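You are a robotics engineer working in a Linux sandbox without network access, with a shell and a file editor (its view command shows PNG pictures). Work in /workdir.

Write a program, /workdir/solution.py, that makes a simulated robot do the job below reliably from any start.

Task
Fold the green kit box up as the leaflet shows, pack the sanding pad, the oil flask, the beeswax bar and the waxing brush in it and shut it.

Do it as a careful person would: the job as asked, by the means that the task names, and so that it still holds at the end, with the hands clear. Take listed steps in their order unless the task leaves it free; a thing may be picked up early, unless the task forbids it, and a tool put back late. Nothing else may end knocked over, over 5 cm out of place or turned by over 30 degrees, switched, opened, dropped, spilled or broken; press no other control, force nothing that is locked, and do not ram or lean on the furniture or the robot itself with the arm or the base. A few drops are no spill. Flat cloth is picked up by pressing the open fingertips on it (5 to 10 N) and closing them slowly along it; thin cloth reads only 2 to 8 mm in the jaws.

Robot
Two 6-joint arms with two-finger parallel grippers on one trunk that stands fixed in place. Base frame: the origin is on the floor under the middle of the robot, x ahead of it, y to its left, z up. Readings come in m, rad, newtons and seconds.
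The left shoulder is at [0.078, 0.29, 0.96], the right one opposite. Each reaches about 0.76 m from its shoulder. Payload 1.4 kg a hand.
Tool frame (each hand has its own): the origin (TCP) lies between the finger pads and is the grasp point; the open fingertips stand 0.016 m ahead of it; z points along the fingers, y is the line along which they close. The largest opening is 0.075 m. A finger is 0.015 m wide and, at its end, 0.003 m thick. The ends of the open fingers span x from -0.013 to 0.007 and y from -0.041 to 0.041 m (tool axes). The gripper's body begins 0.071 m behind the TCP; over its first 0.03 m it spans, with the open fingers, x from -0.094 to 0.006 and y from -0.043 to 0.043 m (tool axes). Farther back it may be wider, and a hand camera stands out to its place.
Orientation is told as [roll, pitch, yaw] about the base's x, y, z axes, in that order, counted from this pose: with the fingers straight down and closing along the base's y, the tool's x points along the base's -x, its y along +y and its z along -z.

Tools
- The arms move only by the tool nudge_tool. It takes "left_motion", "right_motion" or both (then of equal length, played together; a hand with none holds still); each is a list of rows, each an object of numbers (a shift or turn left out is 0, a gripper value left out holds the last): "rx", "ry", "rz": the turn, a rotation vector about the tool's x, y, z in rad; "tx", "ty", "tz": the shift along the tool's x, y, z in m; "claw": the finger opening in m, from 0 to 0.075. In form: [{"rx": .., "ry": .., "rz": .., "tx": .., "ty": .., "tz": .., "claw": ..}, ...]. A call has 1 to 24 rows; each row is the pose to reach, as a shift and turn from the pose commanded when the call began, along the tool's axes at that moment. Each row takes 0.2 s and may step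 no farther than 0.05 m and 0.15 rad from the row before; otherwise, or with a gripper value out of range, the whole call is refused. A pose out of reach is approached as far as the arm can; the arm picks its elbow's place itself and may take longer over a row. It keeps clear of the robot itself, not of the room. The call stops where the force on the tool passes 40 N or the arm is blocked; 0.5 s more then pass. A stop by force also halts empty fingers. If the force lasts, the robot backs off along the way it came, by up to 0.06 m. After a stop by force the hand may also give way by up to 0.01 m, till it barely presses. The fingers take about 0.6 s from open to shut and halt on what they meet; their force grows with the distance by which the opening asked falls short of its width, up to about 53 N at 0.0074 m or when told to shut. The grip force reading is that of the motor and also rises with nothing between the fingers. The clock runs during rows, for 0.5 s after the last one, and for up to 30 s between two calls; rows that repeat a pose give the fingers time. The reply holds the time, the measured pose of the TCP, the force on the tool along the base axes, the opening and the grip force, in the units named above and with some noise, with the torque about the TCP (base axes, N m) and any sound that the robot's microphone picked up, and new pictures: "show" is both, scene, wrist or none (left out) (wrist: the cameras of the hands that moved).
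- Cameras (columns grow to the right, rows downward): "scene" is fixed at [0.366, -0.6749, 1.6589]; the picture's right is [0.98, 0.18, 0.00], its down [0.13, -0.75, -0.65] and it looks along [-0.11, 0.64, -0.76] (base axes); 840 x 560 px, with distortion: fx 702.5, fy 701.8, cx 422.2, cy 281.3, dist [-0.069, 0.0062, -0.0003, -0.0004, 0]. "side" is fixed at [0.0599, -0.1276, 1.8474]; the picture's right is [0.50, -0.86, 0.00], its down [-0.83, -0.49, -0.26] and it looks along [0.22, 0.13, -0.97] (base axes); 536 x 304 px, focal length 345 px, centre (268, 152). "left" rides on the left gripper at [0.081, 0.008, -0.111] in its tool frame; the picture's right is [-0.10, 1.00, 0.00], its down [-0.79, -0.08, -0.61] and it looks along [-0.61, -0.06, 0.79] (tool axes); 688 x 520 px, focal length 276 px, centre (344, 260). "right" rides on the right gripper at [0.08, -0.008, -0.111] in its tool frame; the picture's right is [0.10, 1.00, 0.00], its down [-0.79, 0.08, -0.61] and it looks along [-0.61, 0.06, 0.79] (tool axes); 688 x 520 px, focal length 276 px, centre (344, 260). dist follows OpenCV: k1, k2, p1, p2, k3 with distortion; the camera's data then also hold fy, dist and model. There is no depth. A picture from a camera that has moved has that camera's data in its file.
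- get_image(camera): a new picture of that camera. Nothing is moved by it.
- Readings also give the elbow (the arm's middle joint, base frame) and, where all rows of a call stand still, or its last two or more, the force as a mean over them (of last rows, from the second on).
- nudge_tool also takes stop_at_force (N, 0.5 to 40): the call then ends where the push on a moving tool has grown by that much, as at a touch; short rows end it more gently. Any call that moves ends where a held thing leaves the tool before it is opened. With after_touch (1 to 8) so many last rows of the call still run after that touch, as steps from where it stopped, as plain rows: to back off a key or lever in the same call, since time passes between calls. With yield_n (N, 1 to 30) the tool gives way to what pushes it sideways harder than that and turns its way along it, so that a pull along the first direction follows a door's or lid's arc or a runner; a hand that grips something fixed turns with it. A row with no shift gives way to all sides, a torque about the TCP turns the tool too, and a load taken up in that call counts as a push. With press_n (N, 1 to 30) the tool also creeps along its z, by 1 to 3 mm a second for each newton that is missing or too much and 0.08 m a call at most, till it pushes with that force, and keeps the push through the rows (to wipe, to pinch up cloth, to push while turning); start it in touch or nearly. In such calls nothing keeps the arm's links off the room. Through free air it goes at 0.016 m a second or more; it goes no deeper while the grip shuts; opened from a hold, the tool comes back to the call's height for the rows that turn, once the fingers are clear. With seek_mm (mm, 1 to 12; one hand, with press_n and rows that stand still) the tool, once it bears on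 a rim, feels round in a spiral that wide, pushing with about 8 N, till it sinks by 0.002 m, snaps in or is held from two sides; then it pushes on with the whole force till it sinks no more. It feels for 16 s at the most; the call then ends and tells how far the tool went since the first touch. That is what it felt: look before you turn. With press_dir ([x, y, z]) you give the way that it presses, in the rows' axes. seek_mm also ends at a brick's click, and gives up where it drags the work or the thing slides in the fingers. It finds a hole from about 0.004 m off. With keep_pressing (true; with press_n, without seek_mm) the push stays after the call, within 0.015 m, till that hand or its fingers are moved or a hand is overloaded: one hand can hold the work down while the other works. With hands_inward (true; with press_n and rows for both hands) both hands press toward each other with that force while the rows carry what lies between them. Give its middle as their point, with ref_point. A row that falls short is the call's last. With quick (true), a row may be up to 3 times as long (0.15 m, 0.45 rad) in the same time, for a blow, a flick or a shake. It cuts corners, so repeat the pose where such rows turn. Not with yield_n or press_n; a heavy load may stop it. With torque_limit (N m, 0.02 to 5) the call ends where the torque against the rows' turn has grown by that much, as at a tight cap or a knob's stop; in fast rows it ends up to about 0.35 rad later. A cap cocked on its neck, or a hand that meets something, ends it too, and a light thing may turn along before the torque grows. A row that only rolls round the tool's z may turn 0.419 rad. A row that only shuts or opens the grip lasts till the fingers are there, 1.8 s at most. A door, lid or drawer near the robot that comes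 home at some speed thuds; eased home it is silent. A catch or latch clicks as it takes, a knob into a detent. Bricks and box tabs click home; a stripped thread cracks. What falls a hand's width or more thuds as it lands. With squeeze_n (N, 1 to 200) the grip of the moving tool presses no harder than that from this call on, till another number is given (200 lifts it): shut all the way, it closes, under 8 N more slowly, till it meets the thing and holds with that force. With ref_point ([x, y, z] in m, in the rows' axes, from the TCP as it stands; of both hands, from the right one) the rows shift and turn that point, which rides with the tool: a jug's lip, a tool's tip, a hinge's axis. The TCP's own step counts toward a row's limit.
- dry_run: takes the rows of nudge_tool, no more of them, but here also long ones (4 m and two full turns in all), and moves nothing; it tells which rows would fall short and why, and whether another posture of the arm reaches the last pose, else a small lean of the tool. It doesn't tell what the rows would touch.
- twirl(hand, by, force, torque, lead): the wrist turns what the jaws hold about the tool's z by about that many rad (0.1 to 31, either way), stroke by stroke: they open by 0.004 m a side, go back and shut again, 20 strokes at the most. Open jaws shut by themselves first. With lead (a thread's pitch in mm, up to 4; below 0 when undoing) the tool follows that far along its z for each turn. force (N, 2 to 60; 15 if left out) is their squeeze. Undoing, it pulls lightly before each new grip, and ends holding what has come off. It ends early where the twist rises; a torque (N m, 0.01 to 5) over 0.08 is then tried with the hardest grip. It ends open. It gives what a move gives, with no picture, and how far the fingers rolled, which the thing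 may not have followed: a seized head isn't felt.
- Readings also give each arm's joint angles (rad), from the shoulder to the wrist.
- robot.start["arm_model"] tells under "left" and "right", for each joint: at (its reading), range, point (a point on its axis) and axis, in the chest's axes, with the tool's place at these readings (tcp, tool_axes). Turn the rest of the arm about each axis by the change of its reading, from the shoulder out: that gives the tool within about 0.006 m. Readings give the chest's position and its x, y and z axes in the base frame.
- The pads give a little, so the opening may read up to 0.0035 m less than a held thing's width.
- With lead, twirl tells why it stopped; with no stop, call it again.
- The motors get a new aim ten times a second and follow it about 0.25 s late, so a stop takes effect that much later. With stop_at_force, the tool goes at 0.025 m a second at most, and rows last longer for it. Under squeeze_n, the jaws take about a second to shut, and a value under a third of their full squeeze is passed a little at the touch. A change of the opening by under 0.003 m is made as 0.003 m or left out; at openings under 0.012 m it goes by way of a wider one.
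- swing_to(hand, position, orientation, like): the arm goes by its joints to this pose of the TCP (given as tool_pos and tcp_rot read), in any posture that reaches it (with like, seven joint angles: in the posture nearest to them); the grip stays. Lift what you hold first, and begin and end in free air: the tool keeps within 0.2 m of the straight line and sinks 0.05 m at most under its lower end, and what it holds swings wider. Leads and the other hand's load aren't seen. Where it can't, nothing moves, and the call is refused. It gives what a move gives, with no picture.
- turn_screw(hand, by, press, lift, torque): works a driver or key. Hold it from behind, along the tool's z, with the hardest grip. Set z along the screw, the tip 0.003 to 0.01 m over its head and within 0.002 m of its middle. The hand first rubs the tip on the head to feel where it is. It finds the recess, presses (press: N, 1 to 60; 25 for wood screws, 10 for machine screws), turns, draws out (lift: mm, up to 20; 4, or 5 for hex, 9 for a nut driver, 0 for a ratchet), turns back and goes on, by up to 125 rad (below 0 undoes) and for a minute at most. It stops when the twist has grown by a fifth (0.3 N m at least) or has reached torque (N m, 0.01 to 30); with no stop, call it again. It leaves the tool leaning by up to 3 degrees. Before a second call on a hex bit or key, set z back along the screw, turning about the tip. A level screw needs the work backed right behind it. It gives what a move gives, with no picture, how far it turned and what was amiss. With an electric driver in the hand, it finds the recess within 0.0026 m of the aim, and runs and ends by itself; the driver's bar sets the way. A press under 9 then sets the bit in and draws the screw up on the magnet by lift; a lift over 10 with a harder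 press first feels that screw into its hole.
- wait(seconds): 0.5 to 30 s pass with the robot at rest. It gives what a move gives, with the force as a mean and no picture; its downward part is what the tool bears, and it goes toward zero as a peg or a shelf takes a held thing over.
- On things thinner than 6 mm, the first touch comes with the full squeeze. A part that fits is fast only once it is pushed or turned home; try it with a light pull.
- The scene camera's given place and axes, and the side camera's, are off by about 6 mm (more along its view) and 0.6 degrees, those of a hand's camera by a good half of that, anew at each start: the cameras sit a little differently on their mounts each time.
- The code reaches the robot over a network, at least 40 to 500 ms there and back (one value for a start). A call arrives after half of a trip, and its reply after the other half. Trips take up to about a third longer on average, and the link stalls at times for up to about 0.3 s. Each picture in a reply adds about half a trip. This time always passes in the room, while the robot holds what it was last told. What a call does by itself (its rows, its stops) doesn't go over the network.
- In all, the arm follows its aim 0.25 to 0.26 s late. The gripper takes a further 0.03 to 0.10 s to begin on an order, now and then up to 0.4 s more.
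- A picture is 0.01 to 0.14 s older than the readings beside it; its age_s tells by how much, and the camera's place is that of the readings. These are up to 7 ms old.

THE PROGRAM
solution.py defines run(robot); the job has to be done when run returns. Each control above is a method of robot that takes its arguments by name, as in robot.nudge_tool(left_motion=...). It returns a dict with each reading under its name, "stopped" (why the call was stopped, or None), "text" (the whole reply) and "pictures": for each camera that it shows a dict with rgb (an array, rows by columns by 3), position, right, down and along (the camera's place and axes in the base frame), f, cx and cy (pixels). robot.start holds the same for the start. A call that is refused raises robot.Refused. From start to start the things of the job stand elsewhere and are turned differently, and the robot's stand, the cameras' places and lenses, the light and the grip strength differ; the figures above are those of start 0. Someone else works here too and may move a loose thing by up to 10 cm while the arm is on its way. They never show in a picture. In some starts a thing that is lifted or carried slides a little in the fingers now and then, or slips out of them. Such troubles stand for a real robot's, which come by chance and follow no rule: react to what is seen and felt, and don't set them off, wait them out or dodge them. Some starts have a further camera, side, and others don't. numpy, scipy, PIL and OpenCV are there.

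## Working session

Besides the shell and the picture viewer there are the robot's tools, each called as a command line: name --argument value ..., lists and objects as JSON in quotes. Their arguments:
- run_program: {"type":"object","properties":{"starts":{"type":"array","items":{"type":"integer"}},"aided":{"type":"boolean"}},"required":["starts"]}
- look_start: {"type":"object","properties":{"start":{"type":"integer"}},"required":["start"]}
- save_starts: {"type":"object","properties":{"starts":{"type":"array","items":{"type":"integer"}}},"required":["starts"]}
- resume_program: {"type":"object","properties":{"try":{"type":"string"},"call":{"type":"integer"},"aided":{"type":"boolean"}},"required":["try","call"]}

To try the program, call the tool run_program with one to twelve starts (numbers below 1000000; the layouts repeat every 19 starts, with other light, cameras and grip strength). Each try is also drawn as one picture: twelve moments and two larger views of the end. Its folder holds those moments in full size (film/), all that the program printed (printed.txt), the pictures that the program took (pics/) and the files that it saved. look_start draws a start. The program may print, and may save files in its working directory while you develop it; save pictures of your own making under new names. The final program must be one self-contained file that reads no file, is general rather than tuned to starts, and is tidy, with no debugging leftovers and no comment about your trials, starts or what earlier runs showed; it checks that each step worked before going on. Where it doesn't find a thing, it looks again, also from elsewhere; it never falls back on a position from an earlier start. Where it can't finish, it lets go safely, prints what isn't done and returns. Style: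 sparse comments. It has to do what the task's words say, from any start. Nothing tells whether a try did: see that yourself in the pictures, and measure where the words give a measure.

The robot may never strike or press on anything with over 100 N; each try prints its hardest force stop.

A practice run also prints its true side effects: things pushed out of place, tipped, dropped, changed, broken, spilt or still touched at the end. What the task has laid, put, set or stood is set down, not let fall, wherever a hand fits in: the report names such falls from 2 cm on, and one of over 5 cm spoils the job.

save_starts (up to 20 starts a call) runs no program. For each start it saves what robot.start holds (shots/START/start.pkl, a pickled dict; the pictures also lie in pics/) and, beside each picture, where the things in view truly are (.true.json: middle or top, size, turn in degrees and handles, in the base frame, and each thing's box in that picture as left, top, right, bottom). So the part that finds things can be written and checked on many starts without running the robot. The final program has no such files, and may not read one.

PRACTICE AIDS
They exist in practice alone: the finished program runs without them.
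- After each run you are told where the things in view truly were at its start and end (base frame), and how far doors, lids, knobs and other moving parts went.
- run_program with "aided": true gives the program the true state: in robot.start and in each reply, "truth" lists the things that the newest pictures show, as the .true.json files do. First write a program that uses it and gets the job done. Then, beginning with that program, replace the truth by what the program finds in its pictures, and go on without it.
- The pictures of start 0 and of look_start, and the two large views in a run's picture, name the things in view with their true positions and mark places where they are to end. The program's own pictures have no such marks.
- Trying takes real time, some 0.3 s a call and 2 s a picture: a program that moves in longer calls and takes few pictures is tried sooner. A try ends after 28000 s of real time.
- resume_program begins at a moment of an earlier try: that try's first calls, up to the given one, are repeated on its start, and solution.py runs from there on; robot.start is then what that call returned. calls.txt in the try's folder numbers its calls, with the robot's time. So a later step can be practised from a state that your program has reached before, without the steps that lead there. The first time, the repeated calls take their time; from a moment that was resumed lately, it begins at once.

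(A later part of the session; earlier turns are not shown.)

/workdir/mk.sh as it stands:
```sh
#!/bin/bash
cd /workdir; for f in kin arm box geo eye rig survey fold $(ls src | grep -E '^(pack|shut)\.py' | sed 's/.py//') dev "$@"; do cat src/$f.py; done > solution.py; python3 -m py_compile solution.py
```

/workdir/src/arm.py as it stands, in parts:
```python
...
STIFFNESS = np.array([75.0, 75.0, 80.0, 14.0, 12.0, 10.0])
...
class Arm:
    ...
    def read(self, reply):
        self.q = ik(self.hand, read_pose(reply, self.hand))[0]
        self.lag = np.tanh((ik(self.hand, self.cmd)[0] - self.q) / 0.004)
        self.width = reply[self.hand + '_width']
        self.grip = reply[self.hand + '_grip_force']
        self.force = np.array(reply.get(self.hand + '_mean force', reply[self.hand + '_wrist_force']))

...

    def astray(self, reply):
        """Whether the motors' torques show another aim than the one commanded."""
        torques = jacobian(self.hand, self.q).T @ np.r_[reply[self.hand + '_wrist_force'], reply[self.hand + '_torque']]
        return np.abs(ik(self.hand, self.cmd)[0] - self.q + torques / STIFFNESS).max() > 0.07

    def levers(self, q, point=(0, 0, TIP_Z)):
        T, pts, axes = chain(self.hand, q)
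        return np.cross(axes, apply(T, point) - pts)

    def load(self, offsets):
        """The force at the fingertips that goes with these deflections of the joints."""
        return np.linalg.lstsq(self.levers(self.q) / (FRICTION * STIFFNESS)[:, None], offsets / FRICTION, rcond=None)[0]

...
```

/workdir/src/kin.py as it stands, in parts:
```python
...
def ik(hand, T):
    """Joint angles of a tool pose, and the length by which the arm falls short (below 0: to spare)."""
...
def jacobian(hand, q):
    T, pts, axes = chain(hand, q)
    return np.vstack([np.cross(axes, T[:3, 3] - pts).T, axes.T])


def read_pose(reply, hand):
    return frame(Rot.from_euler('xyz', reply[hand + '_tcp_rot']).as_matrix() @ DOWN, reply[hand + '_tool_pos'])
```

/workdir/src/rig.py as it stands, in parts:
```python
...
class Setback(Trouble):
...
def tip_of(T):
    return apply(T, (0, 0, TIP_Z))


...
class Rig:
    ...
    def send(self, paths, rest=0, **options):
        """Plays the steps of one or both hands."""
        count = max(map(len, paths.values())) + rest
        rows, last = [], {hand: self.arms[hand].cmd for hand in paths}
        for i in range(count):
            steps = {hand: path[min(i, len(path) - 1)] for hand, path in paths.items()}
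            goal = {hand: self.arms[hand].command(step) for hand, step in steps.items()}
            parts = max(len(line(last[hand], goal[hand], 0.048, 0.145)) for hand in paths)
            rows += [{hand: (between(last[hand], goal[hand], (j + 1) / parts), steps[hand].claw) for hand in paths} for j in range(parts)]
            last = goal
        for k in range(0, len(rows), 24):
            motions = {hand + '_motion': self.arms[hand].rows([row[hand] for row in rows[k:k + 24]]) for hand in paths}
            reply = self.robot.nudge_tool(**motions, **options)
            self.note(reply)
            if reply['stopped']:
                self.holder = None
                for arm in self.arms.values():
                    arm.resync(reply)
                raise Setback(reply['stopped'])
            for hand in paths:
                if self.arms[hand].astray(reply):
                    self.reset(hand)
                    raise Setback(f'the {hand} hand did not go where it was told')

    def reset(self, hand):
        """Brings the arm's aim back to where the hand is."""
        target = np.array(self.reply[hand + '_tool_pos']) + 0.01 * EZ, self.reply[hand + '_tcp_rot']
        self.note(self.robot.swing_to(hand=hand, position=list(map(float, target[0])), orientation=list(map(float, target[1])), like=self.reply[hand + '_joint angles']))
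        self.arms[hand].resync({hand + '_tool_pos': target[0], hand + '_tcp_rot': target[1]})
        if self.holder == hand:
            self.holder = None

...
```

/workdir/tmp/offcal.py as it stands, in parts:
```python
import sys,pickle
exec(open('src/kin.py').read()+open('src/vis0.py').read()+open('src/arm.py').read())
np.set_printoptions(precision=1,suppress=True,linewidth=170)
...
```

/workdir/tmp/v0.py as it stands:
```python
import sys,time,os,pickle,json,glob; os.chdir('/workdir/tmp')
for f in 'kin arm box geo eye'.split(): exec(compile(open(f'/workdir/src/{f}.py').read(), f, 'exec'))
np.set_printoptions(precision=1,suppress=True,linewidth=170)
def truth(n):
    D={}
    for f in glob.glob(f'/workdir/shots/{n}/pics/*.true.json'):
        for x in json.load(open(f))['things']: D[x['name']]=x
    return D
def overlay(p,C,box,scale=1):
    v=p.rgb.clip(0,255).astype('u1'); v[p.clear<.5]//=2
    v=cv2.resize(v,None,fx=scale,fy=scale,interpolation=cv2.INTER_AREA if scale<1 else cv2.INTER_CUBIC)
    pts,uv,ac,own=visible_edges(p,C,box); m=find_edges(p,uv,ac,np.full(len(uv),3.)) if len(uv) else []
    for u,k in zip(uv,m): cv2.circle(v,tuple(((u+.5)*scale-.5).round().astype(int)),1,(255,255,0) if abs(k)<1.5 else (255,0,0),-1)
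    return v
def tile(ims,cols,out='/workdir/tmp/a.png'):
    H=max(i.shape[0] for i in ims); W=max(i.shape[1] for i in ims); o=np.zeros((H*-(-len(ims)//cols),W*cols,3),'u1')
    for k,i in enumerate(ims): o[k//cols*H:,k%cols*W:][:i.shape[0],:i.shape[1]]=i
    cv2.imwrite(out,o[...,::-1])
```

```bash
cd /workdir; cat > tmp/ast.py <<'E'
exec(open('/workdir/tmp/v0.py').read())
for f in sorted(glob.glob('/workdir/runs/019*5/record.pkl')+glob.glob('/workdir/runs/021*5/record.pkl')):
    R,_=pickle.load(open(f,'rb')); A=[];B=[];n=[]
    for r in R:
        if r['reply']['stopped']: break
        for h,rows in r['rows'].items():
            y=r['reply']; q=ik(h,read_pose(y,h))[0]; A.append(ik(h,rows[-1][0])[0]-q); B.append(jacobian(h,q).T@np.r_[y[h+'_wrist_force'],y[h+'_torque']]/STIFFNESS); n.append((r['call'],len(rows)))
    A=np.array(A);B=np.array(B); print(f[-22:],len(A),'slope',(A*B).sum(0)/(B*B).sum(0),'res',np.abs(A+B).max(0)*1000,(A+B).std(0)*1000,[n[i] for i in np.where(np.abs(A+B).max(1)>.05)[0]])
E
mv tmp/ast.py tmp/astr.py; python3 tmp/astr.py; cat runs/021_start5/log.txt;  python3 - <<'E'
import pickle
R,_=pickle.load(open('/workdir/runs/021_start5/record.pkl','rb')); print(R[0]['reply']['text'][:330], len(R[0]['rows']['left']))
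E
```

```text
019_start15/record.pkl 25 slope [-0.6 -0.9 -0.9 -0.3 -0.9 -0.4] res [  9.5  38.8  47.6 225.   29.9  29.8] [ 4.8 16.4 17.9 79.1 11.5 12.9] [(1, 12), (5, 11), (13, 8), (16, 15), (26, 19), (29, 16), (32, 1), (33, 1), (34, 5), (36, 1), (42, 4)]
/019_start5/record.pkl 112 slope [-0.7 -1.  -0.8 -0.4 -1.  -0.5] res [ 30.4  32.9  36.7 157.6 109.8  97. ] [ 6.6 14.8 12.8 66.4 22.4 17.1] [(1, 9), (2, 7), (5, 8), (9, 12), (11, 24), (12, 4), (17, 17), (26, 8), (28, 18), (30, 6), (33, 1), (35, 1), (54, 1), (55, 5), (59, 5), (69, 24), (72, 1), (74, 1), (76, 1), (77, 1), (78, 1), (79, 1), (80, 1), (82, 1), (83, 1), (84, 1), (85, 1), (86, 1), (87, 1), (88, 1), (89, 1), (91, 1), (92, 13), (108, 5), (112, 4), (121, 1), (123, 6), (127, 5), (129, 5), (133, 1), (134, 6), (137, 24), (141, 1), (143, 1), (147, 1), (148, 1), (149, 1), (151, 1), (152, 1), (153, 1), (154, 1), (155, 1), (156, 1), (157, 1), (160, 13)]
021_start15/record.pkl 3 slope [-0.2  0.9 -0.6  0.1 -0.4 -0.5] res [  7.1  51.   17.9 248.5  13.7   7.1] [  4.   27.2   9.  130.8   8.9   3.5] [(1, 12), (5, 11)]
/021_start5/record.pkl 1 slope [-4.5 12.8 -0.7  0.2  0.6 -0.9] res [ 8.7 15.8  5.2 83.3 12.6  1. ] [0. 0. 0. 0. 0. 0.] [(1, 9)]
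found 0.9961089494163424  | 0.352 0.140 -154  | 0.353 0.142 -154
  SWING left None
TROUBLE the left hand did not go where it was told
END 2 5.5  | 0.353 0.142 -154
time: 4.4
left_tool_pos: [0.3276, 0.3259, 0.9321]
left_tcp_rot: [0.0, -0.021, 0.082]
left_wrist_force: [4.4, -0.5, 0.0]
left_torque: [0.05, 0.04, 0.06]
left_width: 0.075
left_grip_force: 0.1
left_joint angles: [-0.094, 0.152, 0.0, 1.848, 1.119, 1.571, -0.014]
left_elbow: [0.12, 0.3062, 1.2209]
right_tool_pos: [0.3383, -0.2023, 0 9
```

```bash
cd /workdir; python3 - <<'E'
def sub(f,a,b,n=1):
    s=open(f).read(); assert a in s,(f,a); open(f,'w').write(s.replace(a,b) if n==0 else s.replace(a,b,n))
def cut(f,a,b,new):
    s=open(f).read(); i=s.index(a); j=s.index(b,i) if b else len(s); open(f,'w').write(s[:i]+new+s[j:])
cut('src/arm.py','    def astray(','    def levers(','')
cut('src/rig.py',"            for hand in paths:\n                if self.arms[hand].astray","    def reset(",'''        for hand in paths:
            if np.linalg.norm(tip_of(self.arms[hand].pose) - tip_of(self.arms[hand].goal)) > 0.04:
                self.reset(hand)
                raise Setback(f'the {hand} hand did not go where it was told')

''')
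E
cat > tmp/ed.py <<'E'
def sub(f,a,b,n=1):
    f='/workdir/'+f; s=open(f).read(); assert a in s,(f,a); open(f,'w').write(s.replace(a,b) if n==0 else s.replace(a,b,n))
def cut(f,a,b,new):
    f='/workdir/'+f; s=open(f).read(); i=s.index(a); j=s.index(b,i) if b else len(s); open(f,'w').write(s[:i]+new+s[j:])
E
./mk.sh p1; grep -A24 "fold the right side" tmp/log0.txt | cut -c1-130 | head -22;  grep -A9 "fold the left side" tmp/log0.txt | cut -c1-130 | head -10; tail -14 tmp/log15.txt | cut -c1-170
```

```text
r fold the right side ((0.05, 5, 15, 0), None) cost 0.4 reach 0.0 {'stand': 0}
   93 r  err [-2.5 -1.4 -3.2] load [ 0.2 -0.2  1.2] w -2/-1 g 45 ls=79 rs=19 | 0.373 0.184 178
   94 r  err [ 1.5 -0.4  1.1] load [0.  0.  0.3] w -2/-1 g 45 ls=79 rs=19 | 0.373 0.184 178
   95 r  err [ 1.6 -0.6  0.4] load [-0.2  0.1  0.2] w -2/-1 g 45 ls=79 rs=19 | 0.373 0.184 178
   96 r  err [-0.9  1.   0.9] load [0.1 0.1 0. ] w -2/0 g 45 ls=79 rs=20 | 0.373 0.184 178
   97 r rs:27 err [-0.9  1.   0.6] load [0.8 0.1 0.4] w -2/0 g 45 ls=79 rs=28 | 0.373 0.184 178
   98 r rs:36 err [-1.   1.   0.1] load [ 1.6 -0.   0.8] w -2/0 g 45 ls=79 rs=36 | 0.373 0.184 178
   99 r rs:44 err [-1.3  0.9 -0.3] load [ 2.4 -0.1  1. ] w -2/0 g 45 ls=79 rs=44 | 0.373 0.184 178
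   100 r rs:53 err [-2.6  0.8 -0.7] load [ 3.  -0.1  1. ] w -2/0 g 45 ls=79 rs=46 rfe=-4 | 0.373 0.184 178
   101 r rs:61 err [-7.5  0.5 -0.2] load [ 4.2 -0.1  0.9] w -2/0 g 45 ls=79 rs=47 rfe=-4 | 0.373 0.184 178
   102 r rs:70 err [-14.2   0.2  -2. ] load [ 6.2 -0.1  1.2] w -2/0 g 44 ls=79 rs=47 rfe=-5 | 0.373 0.184 178
   103 r rs:78 err [-19.6  -0.7  -2.2] load [8.8 0.  1.2] w -2/0 g 44 ls=79 rs=48 rfe=-5 | 0.374 0.184 178
   104 r rs:87 err [-13.4  -2.9   0.2] load [12.3  0.5 -0.7] w -2/0 g 44 ls=79 rs=51 rfe=-6 | 0.382 0.189 181
   105 r rs:95 err [-12.1  -3.9   2. ] load [13.8  1.  -3.3] w -2/0 g 44 ls=79 rs=54 rfe=-6 | 0.387 0.192 184
   106 r rs:104 err [-19.7  -4.5   3.3] load [16.1  1.4 -6. ] w -2/0 g 44 ls=79 rs=54 rfe=-7 | 0.387 0.192 184
   107 r rs:112 err [-24.4  -5.1   4.6] load [16.1  1.6 -8.9] w -2/0 g 44 ls=79 rs=54 rfe=-7 | 0.387 0.192 184
   108 r rs:121 err [-29.1  -5.6   6.5] load [ 15.7   1.9 -11.4] w -2/0 g 44 ls=79 rs=54 rfe=-7 | 0.387 0.192 184
   109 r rs:129 err [-33.6  -5.8   8.6] load [ 15.1   2.2 -13.7] w -2/0 g 44 ls=79 rs=54 rfe=-6 | 0.387 0.192 184
   110 r rs:138 err [-57.4  -8.1 -20. ] load [16.9 -0.1 -6.9] w -2/0 g 43 ls=79 rs=12 | 0.387 0.192 184
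   111 r rs:146 err [-61.7  -8.3 -21.5] load [16.1 -0.2 -6.7] w -2/0 g 44 ls=79 rs=6 | 0.387 0.192 184
   112 r rs:155 err [-64.6  -8.3 -17.4] load [14.5  0.2 -8.1] w -2/0 g 44 ls=79 rs=6 | 0.387 0.192 184
   113 r rs:155 err [-64.6  -8.3 -17.4] load [14.5  0.2 -8.2] w -2/0 g 44 ls=79 rs=6 | 0.387 0.192 184
l fold the left side ((0, 5, 0, 0), ('base', (0, -0.03), -164, 28, 270)) cost 3.1 reach 0.0 {'arm': -3}
   22 l  err [-2.6  0.  -3.9] load [-0.1 -0.   0.7] w -2/-1 g 45 ls=16 | 0.372 0.184 178
   23 l  err [ 0.9 -0.5  0.8] load [-0.   0.   0.2] w -2/-1 g 45 ls=16 | 0.372 0.184 178
   24 l  err [ 0.3 -0.3  0.3] load [-0.   0.1  0.1] w -2/-1 g 45 ls=16 | 0.372 0.184 178
   25 l  err [1.5 0.5 2.6] load [-0.  -0.  -0.2] w -2/0 g 45 ls=16 | 0.372 0.184 178
   26 l ls:25 err [1.5 0.5 2.9] load [-0.   0.  -0.3] w -2/0 g 45 ls=16 | 0.372 0.184 178
   27 l ls:34 err [0.3 0.8 2.1] load [ 0.  -0.  -0.2] w -2/0 g 45 ls=16 | 0.372 0.184 178
   28 l ls:42 err [-0.4  0.8  2.1] load [ 0.  -0.  -0.3] w -2/0 g 45 ls=16 | 0.372 0.184 178
   29 l ls:51 err [1.  0.6 2.5] load [ 0.1 -0.  -0.2] w -2/0 g 45 ls=16 | 0.372 0.184 178
   30 l ls:60 err [-0.8  0.9  1.9] load [ 0.2 -0.  -0.3] w -2/0 g 45 ls=16 | 0.372 0.184 178
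   153 l fw:90 wt:36 iw:36 err [0.3 1.9 1.7] load [ 0.5 -9.4 -8.1] w 60/60 g 3 fw=87 wt=38 iw=35 ls=79 lfe=93 rs=79 rfe=93 | 0.438 0.068 166
   154 l fw:90 wt:41 iw:41 err [0.2 2.6 6.4] load [  1.1  -8.7 -10.1] w 60/60 g 1 fw=88 wt=39 iw=36 ls=79 lfe=93 rs=79 rfe=94 | 0.438 0.068 166
   155 l fw:90 wt:47 iw:47 err [ 0.3 -1.2  4.3] load [  0.7  -6.8 -10.3] w 56/56 g 1 fw=91 wt=42 iw=43 ls=81 lfe=99 rs=81 rfe=99 | 0.438 0.068 166
   156 l fw:90 wt:53 iw:53 err [ 0.3 -0.9  1.9] load [  0.3  -6.5 -10.5] w 50/50 g 0 fw=91 wt=51 iw=51 ls=84 lfe=96 rs=83 rfe=96 | 0.438 0.067 166
   157 l fw:90 wt:59 iw:59 err [ 0.4 -1.   0.7] load [  0.1  -6.3 -10.7] w 44/44 g 2 fw=91 wt=59 iw=57 ls=85 lfe=95 rs=85 rfe=95 | 0.438 0.067 166
   158 l fw:90 wt:65 iw:65 err [ 0.4 -1.2  0.3] load [ -0.1  -6.  -10.3] w 38/38 g 3 fw=91 wt=66 iw=62 ls=87 lfe=94 rs=87 rfe=94 | 0.438 0.067 166
   159 l fw:90 wt:71 iw:71 err [ 0.4 -1.3  1. ] load [-0.2 -6.1 -9.6] w 33/32 g 6 fw=90 wt=72 iw=67 ls=88 lfe=93 rs=88 rfe=93 | 0.438 0.067 166
   160 l fw:90 wt:77 iw:77 err [ 0.4 -0.8  2.3] load [ 0.  -6.3 -9.9] w 26/25 g 7 fw=89 wt=78 iw=72 ls=88 lfe=90 rs=88 rfe=90 | 0.438 0.067 166
   161 l fw:90 wt:83 iw:83 err [ 0.5 -3.4  3.6] load [  0.2  -5.6 -10.1] w 23/21 g 13 fw=90 wt=77 iw=82 ls=88 lfe=93 rs=88 rfe=92 | 0.438 0.067 166
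   162 l fw:90 wt:89 iw:89 err [ 0.5 -4.3  3.9] load [ 0.4 -5.3 -9.7] w 20/18 g 14 fw=90 wt=80 iw=89 ls=88 lfe=92 rs=88 rfe=92 | 0.438 0.067 166
  SOUND ['sound: click']
   163 l fw:90 wt:90 iw:90 err [ 0.6 -1.9  4.1] load [ 0.5 -2.  -8.8] w 13/18 g 40 fw=90 wt=85 iw=96 ls=89 lfe=90 rs=89 rfe=90 | 0.438 0.067 166
=> fw=88 wt=80 iw=82 ls=89 lfe=89 rs=89 rfe=89 | 0.438 0.067 166
TROUBLE gave up
```

run_program --starts '[15,5,12]' --aided true

```text
start 15: the program ran to its end; ended at 505 s after 316 calls; force stops 0; side effects: care box is still touched; care box front is still touched; care box inner is still touched; picture: runs/022_start15/film.png
truly, at the start (base frame, m): green kit box middle [0.437, 0.067, 0.741], turned 166.0 degrees; sanding pad middle [0.413, -0.312, 0.749], turned 79.0 degrees; green kit box inside top [0.437, 0.066, 0.743], turned 166.0 degrees; oil flask middle [0.683, -0.333, 0.749], turned 162.0 degrees; beeswax bar middle [0.541, -0.334, 0.749], turned 72.0 degrees; waxing brush middle [0.314, -0.339, 0.749], turned -85.0 degrees; green kit box right back ear middle [0.298, -0.001, 0.741], turned to 0.0 degrees (shut 90.0, open 0.0); green kit box right lid wing middle [0.285, -0.1, 0.741], turned to 0.0 degrees (shut 90.0, open 0.0); green kit box right side middle [0.322, 0.096, 0.741], turned to 0.0 degrees (shut 90.0, open 0.0); green kit box lid flap middle [0.368, -0.211, 0.741], turned to 0.0 degrees (shut 90.0, open 0.0); green kit box back wall middle [0.413, -0.031, 0.741], turned to -0.0 degrees (shut 90.0, open 0.0); green kit box lid middle [0.39, -0.123, 0.741], turned to -0.0 degrees (shut 90.0, open 0.0); green kit box right front ear middle [0.347, 0.193, 0.741], turned to -0.0 degrees (shut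 90.0, open 0.0); green kit box left lid wing middle [0.493, -0.152, 0.741], turned to 0.0 degrees (shut 90.0, open 0.0); green kit box left back ear middle [0.527, -0.058, 0.741], turned to 0.0 degrees (shut 90.0, open 0.0); green kit box front wall middle [0.461, 0.165, 0.741], turned to -0.0 degrees (shut 90.0, open 0.0)
truly, at the end (base frame, m): green kit box middle [0.442, 0.067, 0.741], turned 166.0 degrees; sanding pad middle [0.413, -0.312, 0.749], turned 79.0 degrees; green kit box inside top [0.441, 0.065, 0.743], turned 166.0 degrees; oil flask middle [0.683, -0.333, 0.749], turned 162.0 degrees; beeswax bar middle [0.541, -0.334, 0.749], turned 72.0 degrees; waxing brush middle [0.314, -0.339, 0.749], turned -85.0 degrees; green kit box wall top middle [0.453, 0.109, 0.788], turned to 51.5 degrees (shut 90.0, open 0.0); green kit box front wall middle [0.457, 0.125, 0.765], turned to 120.1 degrees (shut 90.0, open 0.0); green kit box inner wall middle [0.446, 0.084, 0.775], turned to 38.3 degrees (shut 90.0, open 0.0); green kit box back wall middle [0.417, -0.031, 0.742], turned to 0.1 degrees (shut 90.0, open 0.0); green kit box left front ear middle [0.551, 0.083, 0.769], turned to 157.2 degrees (shut 90.0, open 0.0); green kit box right front ear middle [0.355, 0.134, 0.769], turned to 157.2 degrees (shut 90.0, open 0.0); green kit box right side middle [0.336, 0.094, 0.761], turned to 46.7 degrees (shut 90.0, open 0.0); green kit box left side middle [0.548, 0.039, 0.761], turned to 46.6 degrees (shut 90.0, open 0.0); green kit box right back ear middle [0.309, -0.002, 0.759], turned to -4.3 degrees (shut 90.0, open 0.0); green kit box left back ear middle [0.523, -0.058, 0.761], turned to -0.0 degrees (shut 90.0, open 0.0)
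truly, parts that move: green kit box right back ear turns from 90 (shut) to 0 (open) degrees: 0 at the start, -21.5 to 0.1 on the way, -4.3 at the end; green kit box right lid wing turns from 90 (shut) to 0 (open) degrees: 0 at the start, 0 to 0 on the way, 0 at the end; green kit box right side turns from 90 (shut) to 0 (open) degrees: 0 at the start, 0 to 144.7 on the way, 46.7 at the end; green kit box lid flap turns from 90 (shut) to 0 (open) degrees: 0 at the start, 0 to 0 on the way, 0 at the end; green kit box back wall turns from 90 (shut) to 0 (open) degrees: -0 at the start, -0 to 0.3 on the way, 0.1 at the end; green kit box lid turns from 90 (shut) to 0 (open) degrees: -0 at the start, -0.3 to -0 on the way, -0.3 at the end; green kit box right front ear turns from 90 (shut) to 0 (open) degrees: -0 at the start, -21.5 to 157.6 on the way, 157.2 at the end; green kit box left lid wing turns from 90 (shut) to 0 (open) degrees: 0 at the start, 0 to 0 on the way, 0 at the end
TROUBLE gave up

start 5: the program ran to its end; ended at 233 s after 141 calls; force stops 0; side effects: care box is still touched; picture: runs/022_start5/film.png
truly, at the start (base frame, m): green kit box middle [0.353, 0.142, 0.741], turned -154.0 degrees; sanding pad middle [0.322, -0.219, 0.749], turned -75.0 degrees; green kit box inside top [0.353, 0.14, 0.743], turned -154.0 degrees; oil flask middle [0.504, -0.224, 0.749], turned 3.0 degrees; beeswax bar middle [0.629, -0.2, 0.749], turned 66.0 degrees; waxing brush middle [0.276, -0.141, 0.749], turned -10.0 degrees; green kit box back wall middle [0.397, 0.052, 0.741], turned to -0.0 degrees (shut 90.0, open 0.0); green kit box right side middle [0.247, 0.09, 0.741], turned to -0.0 degrees (shut 90.0, open 0.0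); green kit box right back ear middle [0.291, 0.0, 0.741], turned to 0.0 degrees (shut 90.0, open 0.0); green kit box right lid wing middle [0.345, -0.084, 0.741], turned to 0.0 degrees (shut 90.0, open 0.0); green kit box front wall middle [0.308, 0.232, 0.741], turned to -0.0 degrees (shut 90.0, open 0.0); green kit box right front ear middle [0.203, 0.18, 0.741], turned to -0.0 degrees (shut 90.0, open 0.0); green kit box lid flap middle [0.479, -0.116, 0.741], turned to 0.0 degrees (shut 90.0, open 0.0); green kit box lid middle [0.439, -0.034, 0.741], turned to -0.0 degrees (shut 90.0, open 0.0); green kit box left side middle [0.459, 0.194, 0.741], turned to 0.0 degrees (shut 90.0, open 0.0); green kit box wall top middle [0.295, 0.259, 0.741], turned to -0.0 degrees (shut 90.0, open 0.0)
truly, at the end (base frame, m): green kit box middle [0.353, 0.141, 0.741], turned -153.0 degrees; sanding pad middle [0.322, -0.219, 0.749], turned -75.0 degrees; green kit box inside top [0.354, 0.14, 0.743], turned -153.0 degrees; oil flask middle [0.504, -0.224, 0.749], turned 3.0 degrees; beeswax bar middle [0.629, -0.2, 0.749], turned 66.0 degrees; waxing brush middle [0.276, -0.141, 0.749], turned -10.0 degrees; green kit box right back ear middle [0.313, 0.009, 0.768], turned to 1.4 degrees (shut 90.0, open 0.0); green kit box right side middle [0.267, 0.097, 0.768], turned to 79.2 degrees (shut 90.0, open 0.0); green kit box back wall middle [0.399, 0.051, 0.741], turned to 0.1 degrees (shut 90.0, open 0.0); green kit box left side middle [0.44, 0.185, 0.768], turned to 79.1 degrees (shut 90.0, open 0.0); green kit box front wall middle [0.308, 0.231, 0.742], turned to 0.1 degrees (shut 90.0, open 0.0); green kit box left back ear middle [0.485, 0.096, 0.767], turned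 to -0.7 degrees (shut 90.0, open 0.0); green kit box wall top middle [0.294, 0.258, 0.742], turned to -0.1 degrees (shut 90.0, open 0.0); green kit box left front ear middle [0.394, 0.274, 0.767], turned to -0.6 degrees (shut 90.0, open 0.0); green kit box right lid wing middle [0.348, -0.085, 0.742], turned to -0.0 degrees (shut 90.0, open 0.0); green kit box right front ear middle [0.222, 0.186, 0.767], turned to -1.0 degrees (shut 90.0, open 0.0)
truly, parts that move: green kit box back wall turns from 90 (shut) to 0 (open) degrees: -0 at the start, -0 to 0.2 on the way, 0.1 at the end; green kit box right side turns from 90 (shut) to 0 (open) degrees: -0 at the start, -0 to 139.5 on the way, 79.2 at the end; green kit box right back ear turns from 90 (shut) to 0 (open) degrees: 0 at the start, -9.5 to 1.4 on the way, 1.4 at the end; green kit box right lid wing turns from 90 (shut) to 0 (open) degrees: 0 at the start, 0 to 0 on the way, -0 at the end; green kit box front wall turns from 90 (shut) to 0 (open) degrees: -0 at the start, -0 to 1 on the way, 0.1 at the end; green kit box right front ear turns from 90 (shut) to 0 (open) degrees: -0 at the start, -9.6 to -0 on the way, -1 at the end; green kit box lid flap turns from 90 (shut) to 0 (open) degrees: 0 at the start, 0 to 0 on the way, 0 at the end; green kit box lid turns from 90 (shut) to 0 (open) degrees: -0 at the start, -0.2 to -0 on the way, -0.2 at the end
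TROUBLE no way to fold the right front ear

start 12: the program ran to its end; ended at 318 s after 263 calls; force stops 0; side effects: care box is still touched; care box front is still touched; care box inner is still touched; picture: runs/022_start12/film.png
truly, at the start (base frame, m): green kit box middle [0.417, 0.144, 0.741], turned 175.0 degrees; sanding pad middle [0.405, -0.269, 0.749], turned 57.0 degrees; green kit box inside top [0.417, 0.142, 0.743], turned 175.0 degrees; oil flask middle [0.307, -0.324, 0.749], turned 175.0 degrees; beeswax bar middle [0.564, -0.27, 0.749], turned 62.0 degrees; waxing brush middle [0.255, -0.159, 0.749], turned -23.0 degrees; green kit box lid flap middle [0.391, -0.142, 0.741], turned to 0.0 degrees (shut 90.0, open 0.0); green kit box right back ear middle [0.291, 0.055, 0.741], turned to 0.0 degrees (shut 90.0, open 0.0); green kit box right side middle [0.3, 0.155, 0.741], turned to -0.0 degrees (shut 90.0, open 0.0); green kit box right lid wing middle [0.292, -0.045, 0.741], turned to 0.0 degrees (shut 90.0, open 0.0); green kit box lid middle [0.399, -0.052, 0.741], turned to 0.0 degrees (shut 90.0, open 0.0); green kit box back wall middle [0.408, 0.044, 0.741], turned to -0.0 degrees (shut 90.0, open 0.0); green kit box right front ear middle [0.309, 0.254, 0.741], turned to -0.0 degrees (shut 90.0, open 0.0); green kit box left lid wing middle [0.506, -0.065, 0.741], turned to 0.0 degrees (shut 90.0, open 0.0); green kit box front wall middle [0.427, 0.244, 0.741], turned to -0.0 degrees (shut 90.0, open 0.0); green kit box wall top middle [0.429, 0.274, 0.741], turned to -0.0 degrees (shut 90.0, open 0.0)
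truly, at the end (base frame, m): green kit box middle [0.419, 0.146, 0.741], turned 175.0 degrees; sanding pad middle [0.405, -0.269, 0.749], turned 57.0 degrees; green kit box inside top [0.419, 0.144, 0.743], turned 175.0 degrees; oil flask middle [0.307, -0.324, 0.749], turned 175.0 degrees; beeswax bar middle [0.564, -0.27, 0.749], turned 62.0 degrees; waxing brush middle [0.255, -0.159, 0.749], turned -23.0 degrees; green kit box wall top middle [0.423, 0.19, 0.788], turned to 48.9 degrees (shut 90.0, open 0.0); green kit box front wall middle [0.424, 0.207, 0.765], turned to 119.8 degrees (shut 90.0, open 0.0); green kit box inner wall middle [0.421, 0.168, 0.771], turned to 53.5 degrees (shut 90.0, open 0.0); green kit box back wall middle [0.41, 0.046, 0.742], turned to 0.2 degrees (shut 90.0, open 0.0); green kit box left front ear middle [0.526, 0.179, 0.766], turned to 164.4 degrees (shut 90.0, open 0.0); green kit box right back ear middle [0.3, 0.056, 0.76], turned to -1.0 degrees (shut 90.0, open 0.0); green kit box right front ear middle [0.319, 0.198, 0.766], turned to 164.4 degrees (shut 90.0, open 0.0); green kit box right side middle [0.309, 0.156, 0.761], turned to 46.5 degrees (shut 90.0, open 0.0); green kit box left side middle [0.528, 0.136, 0.761], turned to 46.5 degrees (shut 90.0, open 0.0); green kit box left back ear middle [0.519, 0.036, 0.76], turned to -1.1 degrees (shut 90.0, open 0.0)
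truly, parts that move: green kit box lid flap turns from 90 (shut) to 0 (open) degrees: 0 at the start, 0 to 0 on the way, 0 at the end; green kit box right back ear turns from 90 (shut) to 0 (open) degrees: 0 at the start, -3 to 0.1 on the way, -1 at the end; green kit box right side turns from 90 (shut) to 0 (open) degrees: -0 at the start, -0 to 136.1 on the way, 46.5 at the end; green kit box right lid wing turns from 90 (shut) to 0 (open) degrees: 0 at the start, 0 to 0 on the way, -0 at the end; green kit box lid turns from 90 (shut) to 0 (open) degrees: 0 at the start, -0.3 to 0 on the way, -0.3 at the end; green kit box back wall turns from 90 (shut) to 0 (open) degrees: -0 at the start, -0 to 0.3 on the way, 0.2 at the end; green kit box right front ear turns from 90 (shut) to 0 (open) degrees: -0 at the start, -3.1 to 164.4 on the way, 164.4 at the end; green kit box left lid wing turns from 90 (shut) to 0 (open) degrees: 0 at the start, 0 to 0 on the way, -0 at the end
TROUBLE gave up
```

```bash
cd /workdir; ls; ls src runs | head -80; wc -l src/*.py; cat runs/022_start15/log.txt | tail -60
```

```text
__pycache__
mk.sh
old
pics
res.sh
runs
sheet.py
shots
sim.py
solution.py
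src
start0
tmp
runs:
002_start0
003_start15
003_start9
004_start15
005_start15
006_start15
007_start15
008_start15
009_start15
010_start15
011_start15
012_start15
013_start15
014_start15
015_start15
016_start15
017_start15
018_start15
019_start0
019_start15
019_start5
020_start15
021_start12
021_start15
021_start5
022_start12
022_start15
022_start5

src:
arm.py
box.py
caldata.py
dev.py
eye.py
fold.py
geo.py
kin.py
p1.py
p2.py
rig.py
survey.py
  125 src/arm.py
   78 src/box.py
    2 src/caldata.py
  102 src/dev.py
  292 src/eye.py
  280 src/fold.py
   58 src/geo.py
  100 src/kin.py
   32 src/p1.py
   26 src/p2.py
  233 src/rig.py
   50 src/survey.py
 1378 total
   252 l lfe:13 err [1.6 0.6 1.1] load [-0.6 -0.4  3.3] w 0/0 g 41 ls=77 lfe=2 rs=76 rfe=87 rbe=-8 | 0.442 0.066 166
   253 l lfe:28 err [1.4 2.6 1.9] load [-0.8 -0.7  2.5] w 25/25 g 0 ls=84 lfe=13 rs=76 rfe=87 rbe=-8 | 0.442 0.066 166
   254 l lfe:42 err [ 0.   5.9 -1.9] load [-1.1 -1.   4.3] w 41/41 g 0 ls=90 lfe=26 rs=76 rfe=87 rbe=-8 | 0.442 0.066 166
   255 l lfe:56 err [-0.9 -2.2  1.1] load [-0.3 -0.5  4.8] w 54/54 g 0 ls=83 lfe=54 rs=76 rfe=87 rbe=-8 | 0.442 0.066 166
   256 l lfe:71 err [ 1.8 -0.1  3.1] load [-0.8 -0.5  4.6] w 61/61 g 0 ls=80 lfe=69 rs=76 rfe=87 rbe=-8 | 0.442 0.066 166
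   257 l lfe:85 err [0.4 0.2 0.1] load [-0.5 -0.6  4.3] w 61/63 g 0 ls=80 lfe=84 rs=76 rfe=87 rbe=-8 | 0.442 0.066 166
   258 l lfe:99 err [-3.1 -3.1 -1.7] load [ 0.2 -0.2  5. ] w 58/59 g 0 ls=77 lfe=100 rs=76 rfe=87 rbe=-8 | 0.442 0.066 166
   259 l lfe:114 err [-1.4  1.3 -0.7] load [ 0.2 -0.5  4.5] w 52/52 g 0 ls=76 lfe=109 rs=76 rfe=87 rbe=-8 | 0.442 0.066 166
   260 l lfe:128 err [-0.1  1.6  0.3] load [ 0.2 -0.7  3.8] w 44/44 g 0 ls=78 lfe=124 rs=76 rfe=87 rbe=-8 | 0.442 0.066 166
   261 l lfe:143 err [-0.4 -0.4 -0.9] load [ 0.8 -0.7  3.8] w 36/36 g 0 ls=79 lfe=140 rs=76 rfe=87 rbe=-8 | 0.442 0.066 166
   262 l lfe:157 err [-1.8  0.9  0.6] load [ 0.8 -0.9  3.6] w 27/27 g 0 ls=79 lfe=152 rs=76 rfe=87 rbe=-8 | 0.442 0.066 166
   263 l lfe:157 err [ 0.5 -1.4 -1.6] load [ 0.3 -0.4  4.5] w 27/27 g 0 ls=77 lfe=156 rs=76 rfe=87 rbe=-8 | 0.442 0.066 166
=> ls=78 lfe=85 rs=76 rfe=87 rbe=-8 | 0.442 0.066 166
MARK frontears 266 t 442.8 ls=78 lfe=85 rs=76 rfe=87 rbe=-8 | 0.442 0.066 166
   holder right tip err [-10.7  -6.6  -4.1] load [  1.2   2.  -23.1] F [-0.9 -3.9 24. ]
l lift the inner wall ((0.012, 15, 0, 0, 50), None) cost -2.4 reach 0.0 {'arm': -2}
  268 look left 0.90 [2.  1.1 0.2] ls=78 lfe=85 rs=76 rfe=87 rbe=-8 | 0.441 0.067 166  TRUE ls=78 lfe=85 rs=76 rfe=87 rbe=-8 | 0.442 0.067 166
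   269 l  err [-8.1  7.1 -8.3] load [ 0.7 -1.5  2.3] w 74/-1 g 0 ls=78 lfe=85 rs=76 rfe=87 rbe=-8 | 0.442 0.067 166
   270 l  err [-5.4 -0.3 -3.4] load [ 0.6 -1.1  3.2] w 74/-1 g 0 ls=78 lfe=85 rs=76 rfe=87 rbe=-8 | 0.442 0.067 166
   271 l  err [-0.2 -2.6  0.2] load [ 0.5 -1.   2.9] w 74/-1 g 0 ls=78 lfe=85 rs=76 rfe=87 rbe=-8 | 0.442 0.067 166
   272 l  err [-3.9 -1.3 -0.8] load [ 1.  -3.7 -8.9] w 74/74 g 1 ls=78 lfe=85 rs=76 rfe=87 rbe=-8 | 0.442 0.067 166
   274 l  err [-3.7 -0.7 -1.1] load [ 1.  -3.8 -8.9] w 62/74 g 7 ls=78 lfe=85 rs=76 rfe=87 rbe=-8 | 0.442 0.067 166
   276 l wt:13 iw:13 err [ 0.5  2.4 -1.9] load [  0.5  -3.2 -10.9] w 52/63 g 10 wt=12 iw=14 ls=78 lfe=85 rs=76 rfe=87 rbe=-8 | 0.442 0.067 166
   278 l wt:25 iw:25 err [ 0.7  5.2 -2.8] load [  0.4  -3.4 -12.5] w 45/62 g 8 wt=9 iw=40 ls=78 lfe=82 rs=76 rfe=87 rbe=-8 | 0.442 0.067 166
=> iw=15 ls=78 lfe=82 rs=76 rfe=87 rbe=-8 | 0.442 0.067 166
MARK peeled 285 t 468.5 iw=15 ls=78 lfe=82 rs=76 rfe=87 rbe=-8 | 0.442 0.067 166
   holder right tip err [-10.8  -6.3  -4.1] load [  1.2   2.  -23.1] F [-0.3 -2.4 23.7]
l fold the front wall ((0, -15, 12, 0, 50), None) cost -2.6 reach 0.0 {}
  287 look left 0.90 [ 0.1 -0.3  0.1] iw=15 ls=77 lfe=82 rs=76 rfe=87 rbe=-8 | 0.441 0.067 166  TRUE iw=15 ls=78 lfe=82 rs=76 rfe=87 rbe=-8 | 0.442 0.067 166
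   288 l  err [-8.9  3.3 -4.4] load [ 1.4 -1.   1.6] w 0/-1 g 41 iw=15 ls=78 lfe=82 rs=76 rfe=87 rbe=-8 | 0.442 0.067 166
   289 l  err [-2.   2.8 -1.4] load [ 0.9 -1.1  2.3] w 0/-1 g 41 iw=15 ls=78 lfe=82 rs=76 rfe=87 rbe=-8 | 0.442 0.067 166
   290 l  err [-2.1  1.1 -2.1] load [ 1.  -0.9  3. ] w 0/-1 g 41 iw=15 ls=78 lfe=82 rs=76 rfe=87 rbe=-8 | 0.442 0.067 166
   291 l wt:7 iw:7 err [-0.4  2.3 -2.2] load [ 0.7 -1.2  3.6] w 0/0 g 41 iw=15 ls=78 lfe=82 rs=76 rfe=87 rbe=-8 | 0.442 0.067 166
   292 l fw:8 wt:8 iw:8 err [-0.3 -0.1 -0.4] load [ 1.4 -2.1  3.5] w 0/0 g 41 fw=5 wt=4 iw=22 ls=78 lfe=82 rs=76 rfe=87 rbe=-8 | 0.442 0.067 166
   293 l fw:16 wt:9 iw:9 err [-0.3 -2.8  0.2] load [ 1.  -2.1  4. ] w 0/0 g 41 fw=11 wt=7 iw=27 ls=78 lfe=82 rs=76 rfe=87 rbe=-8 | 0.442 0.067 166
   294 l fw:24 wt:10 iw:10 err [-0.2 -3.5 -2.2] load [ 0.9 -1.8  4.5] w 0/0 g 41 fw=17 wt=9 iw=31 ls=78 lfe=82 rs=76 rfe=87 rbe=-8 | 0.442 0.067 166
   295 l fw:29 wt:13 iw:13 err [-0.3 -3.  -4.2] load [ 1.2 -1.7  5.4] w 0/0 g 41 fw=23 wt=9 iw=31 ls=78 lfe=82 rs=76 rfe=87 rbe=-8 | 0.442 0.067 166
   296 l fw:34 wt:16 err [-0.3 -2.6 -2.2] load [ 1.1 -1.7  5.8] w 0/0 g 41 fw=28 wt=10 iw=33 ls=78 lfe=82 rs=76 rfe=87 rbe=-8 | 0.442 0.067 166
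   297 l fw:38 wt:18 iw:18 err [-0.5 -1.2  0.7] load [ 1.9 -1.8  4.9] w 0/0 g 41 fw=36 wt=10 iw=33 ls=78 lfe=82 rs=76 rfe=87 rbe=-8 | 0.442 0.067 166
   298 l fw:43 wt:21 iw:21 err [0.3 0.4 2.4] load [ 1.7 -2.2  3.6] w 0/0 g 41 fw=43 wt=10 iw=32 ls=78 lfe=82 rs=76 rfe=87 rbe=-8 | 0.442 0.067 166
   299 l fw:48 wt:23 iw:23 err [0.8 3.8 2.1] load [ 1.7 -2.9  2.4] w 0/0 g 41 fw=48 wt=10 iw=32 ls=78 lfe=82 rs=76 rfe=87 rbe=-8 | 0.442 0.067 166
   300 l fw:53 wt:26 iw:26 err [1.2 1.6 2.1] load [ 1.3 -2.9  1.5] w 0/0 g 41 fw=58 wt=10 iw=31 ls=78 lfe=82 rs=76 rfe=87 rbe=-8 | 0.442 0.067 166
   301 l fw:58 wt:29 iw:29 err [ 0.4 -4.3 -0.7] load [ 0.5 -1.7  2.1] w 12/12 g 0 fw=71 wt=8 iw=28 ls=77 lfe=84 rs=76 rfe=87 rbe=-8 | 0.442 0.067 166
   302 l fw:62 wt:31 iw:31 err [ 1.1  0.3 -2.4] load [ 0.4 -1.7  2.5] w 36/36 g 0 fw=78 wt=7 iw=26 ls=77 lfe=86 rs=76 rfe=87 rbe=-8 | 0.442 0.067 166
   303 l fw:67 wt:34 iw:34 err [ 1.  -3.7  5.1] load [ 0.6 -1.4 -0.5] w 60/60 g 0 fw=85 wt=7 iw=26 ls=76 lfe=88 rs=76 rfe=88 rbe=-8 | 0.442 0.067 166
   304 l fw:72 wt:36 iw:36 err [ 0.8 -5.6  1.1] load [ 0.4 -1.7 -1.1] w 47/47 g 0 fw=93 wt=8 iw=28 ls=76 lfe=100 rs=76 rfe=100 rbe=-8 | 0.442 0.067 166
   305 l fw:78 wt:36 iw:36 err [ 0.7 -5.8  0.2] load [-0.6 -2.6 -0. ] w 51/51 g 0 fw=96 wt=12 iw=32 ls=75 lfe=118 rs=76 rfe=120 rbe=-8 | 0.442 0.067 166
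   306 l fw:84 wt:36 iw:36 err [ 0.1 -9.4  2.4] load [-0.2 -3.   0.8] w 56/56 g 0 fw=100 wt=12 iw=35 ls=70 lfe=128 rs=75 rfe=144 rbe=-8 | 0.442 0.067 166
   307 l fw:90 wt:36 iw:36 err [-0.1 -6.9  5.3] load [-0.2 -5.8 -0.4] w 60/60 g 2 fw=105 wt=10 iw=32 ls=67 lfe=145 rs=69 rfe=149 rbe=-8 | 0.442 0.067 166
   308 l fw:90 wt:36 iw:36 err [-0.2 -7.3  5. ] load [-0.1 -5.8 -0.8] w 60/60 g 2 fw=106 wt=9 iw=31 ls=66 lfe=146 rs=67 rfe=149 rbe=-8 | 0.442 0.067 166
   309 l fw:90 wt:41 iw:41 err [ 0.1 -6.3  7.3] load [ 0.9 -6.2 -2.5] w 60/60 g 3 fw=107 wt=10 iw=33 ls=65 lfe=149 rs=65 rfe=150 rbe=-8 | 0.442 0.067 166
   310 l fw:90 wt:47 iw:47 err [ 0.6 -8.8  5. ] load [ 0.4 -5.3 -3.1] w 58/57 g 2 fw=109 wt=19 iw=39 ls=62 lfe=150 rs=63 rfe=151 rbe=-8 | 0.442 0.067 166
   311 l fw:90 wt:53 iw:53 err [  1.1 -10.2   3.6] load [ 0.5 -4.9 -2.7] w 51/51 g 2 fw=111 wt=33 iw=39 ls=59 lfe=151 rs=59 rfe=152 rbe=-7 | 0.442 0.067 166
   312 l fw:90 wt:59 iw:59 err [  1.4 -13.9   4.1] load [ 0.1 -4.4 -3. ] w 44/44 g 2 fw=118 wt=36 iw=40 ls=51 lfe=156 rs=52 rfe=158 rbe=-5 | 0.442 0.067 166
  STOPPED stopped in row 1 (left hand): the held thing left the tool; the commanded pose is now the measured one
  STOP call 313 left rows 1 q [-18.4  46.   85.9  37.4  16.4  -9.6] last [-20.   47.1  86.1  37.4  19.2 -10.2]
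SETBACK stopped in row 1 (left hand): the held thing left the tool; the commanded pose is now the measured one
=> fw=120 wt=52 iw=38 ls=47 lfe=157 rs=47 rfe=157 rbe=-4 | 0.442 0.067 166
TROUBLE gave up
END 316 504.0 fw=120 wt=52 iw=38 ls=47 lfe=157 rs=47 rfe=157 rbe=-4 | 0.442 0.067 166
```

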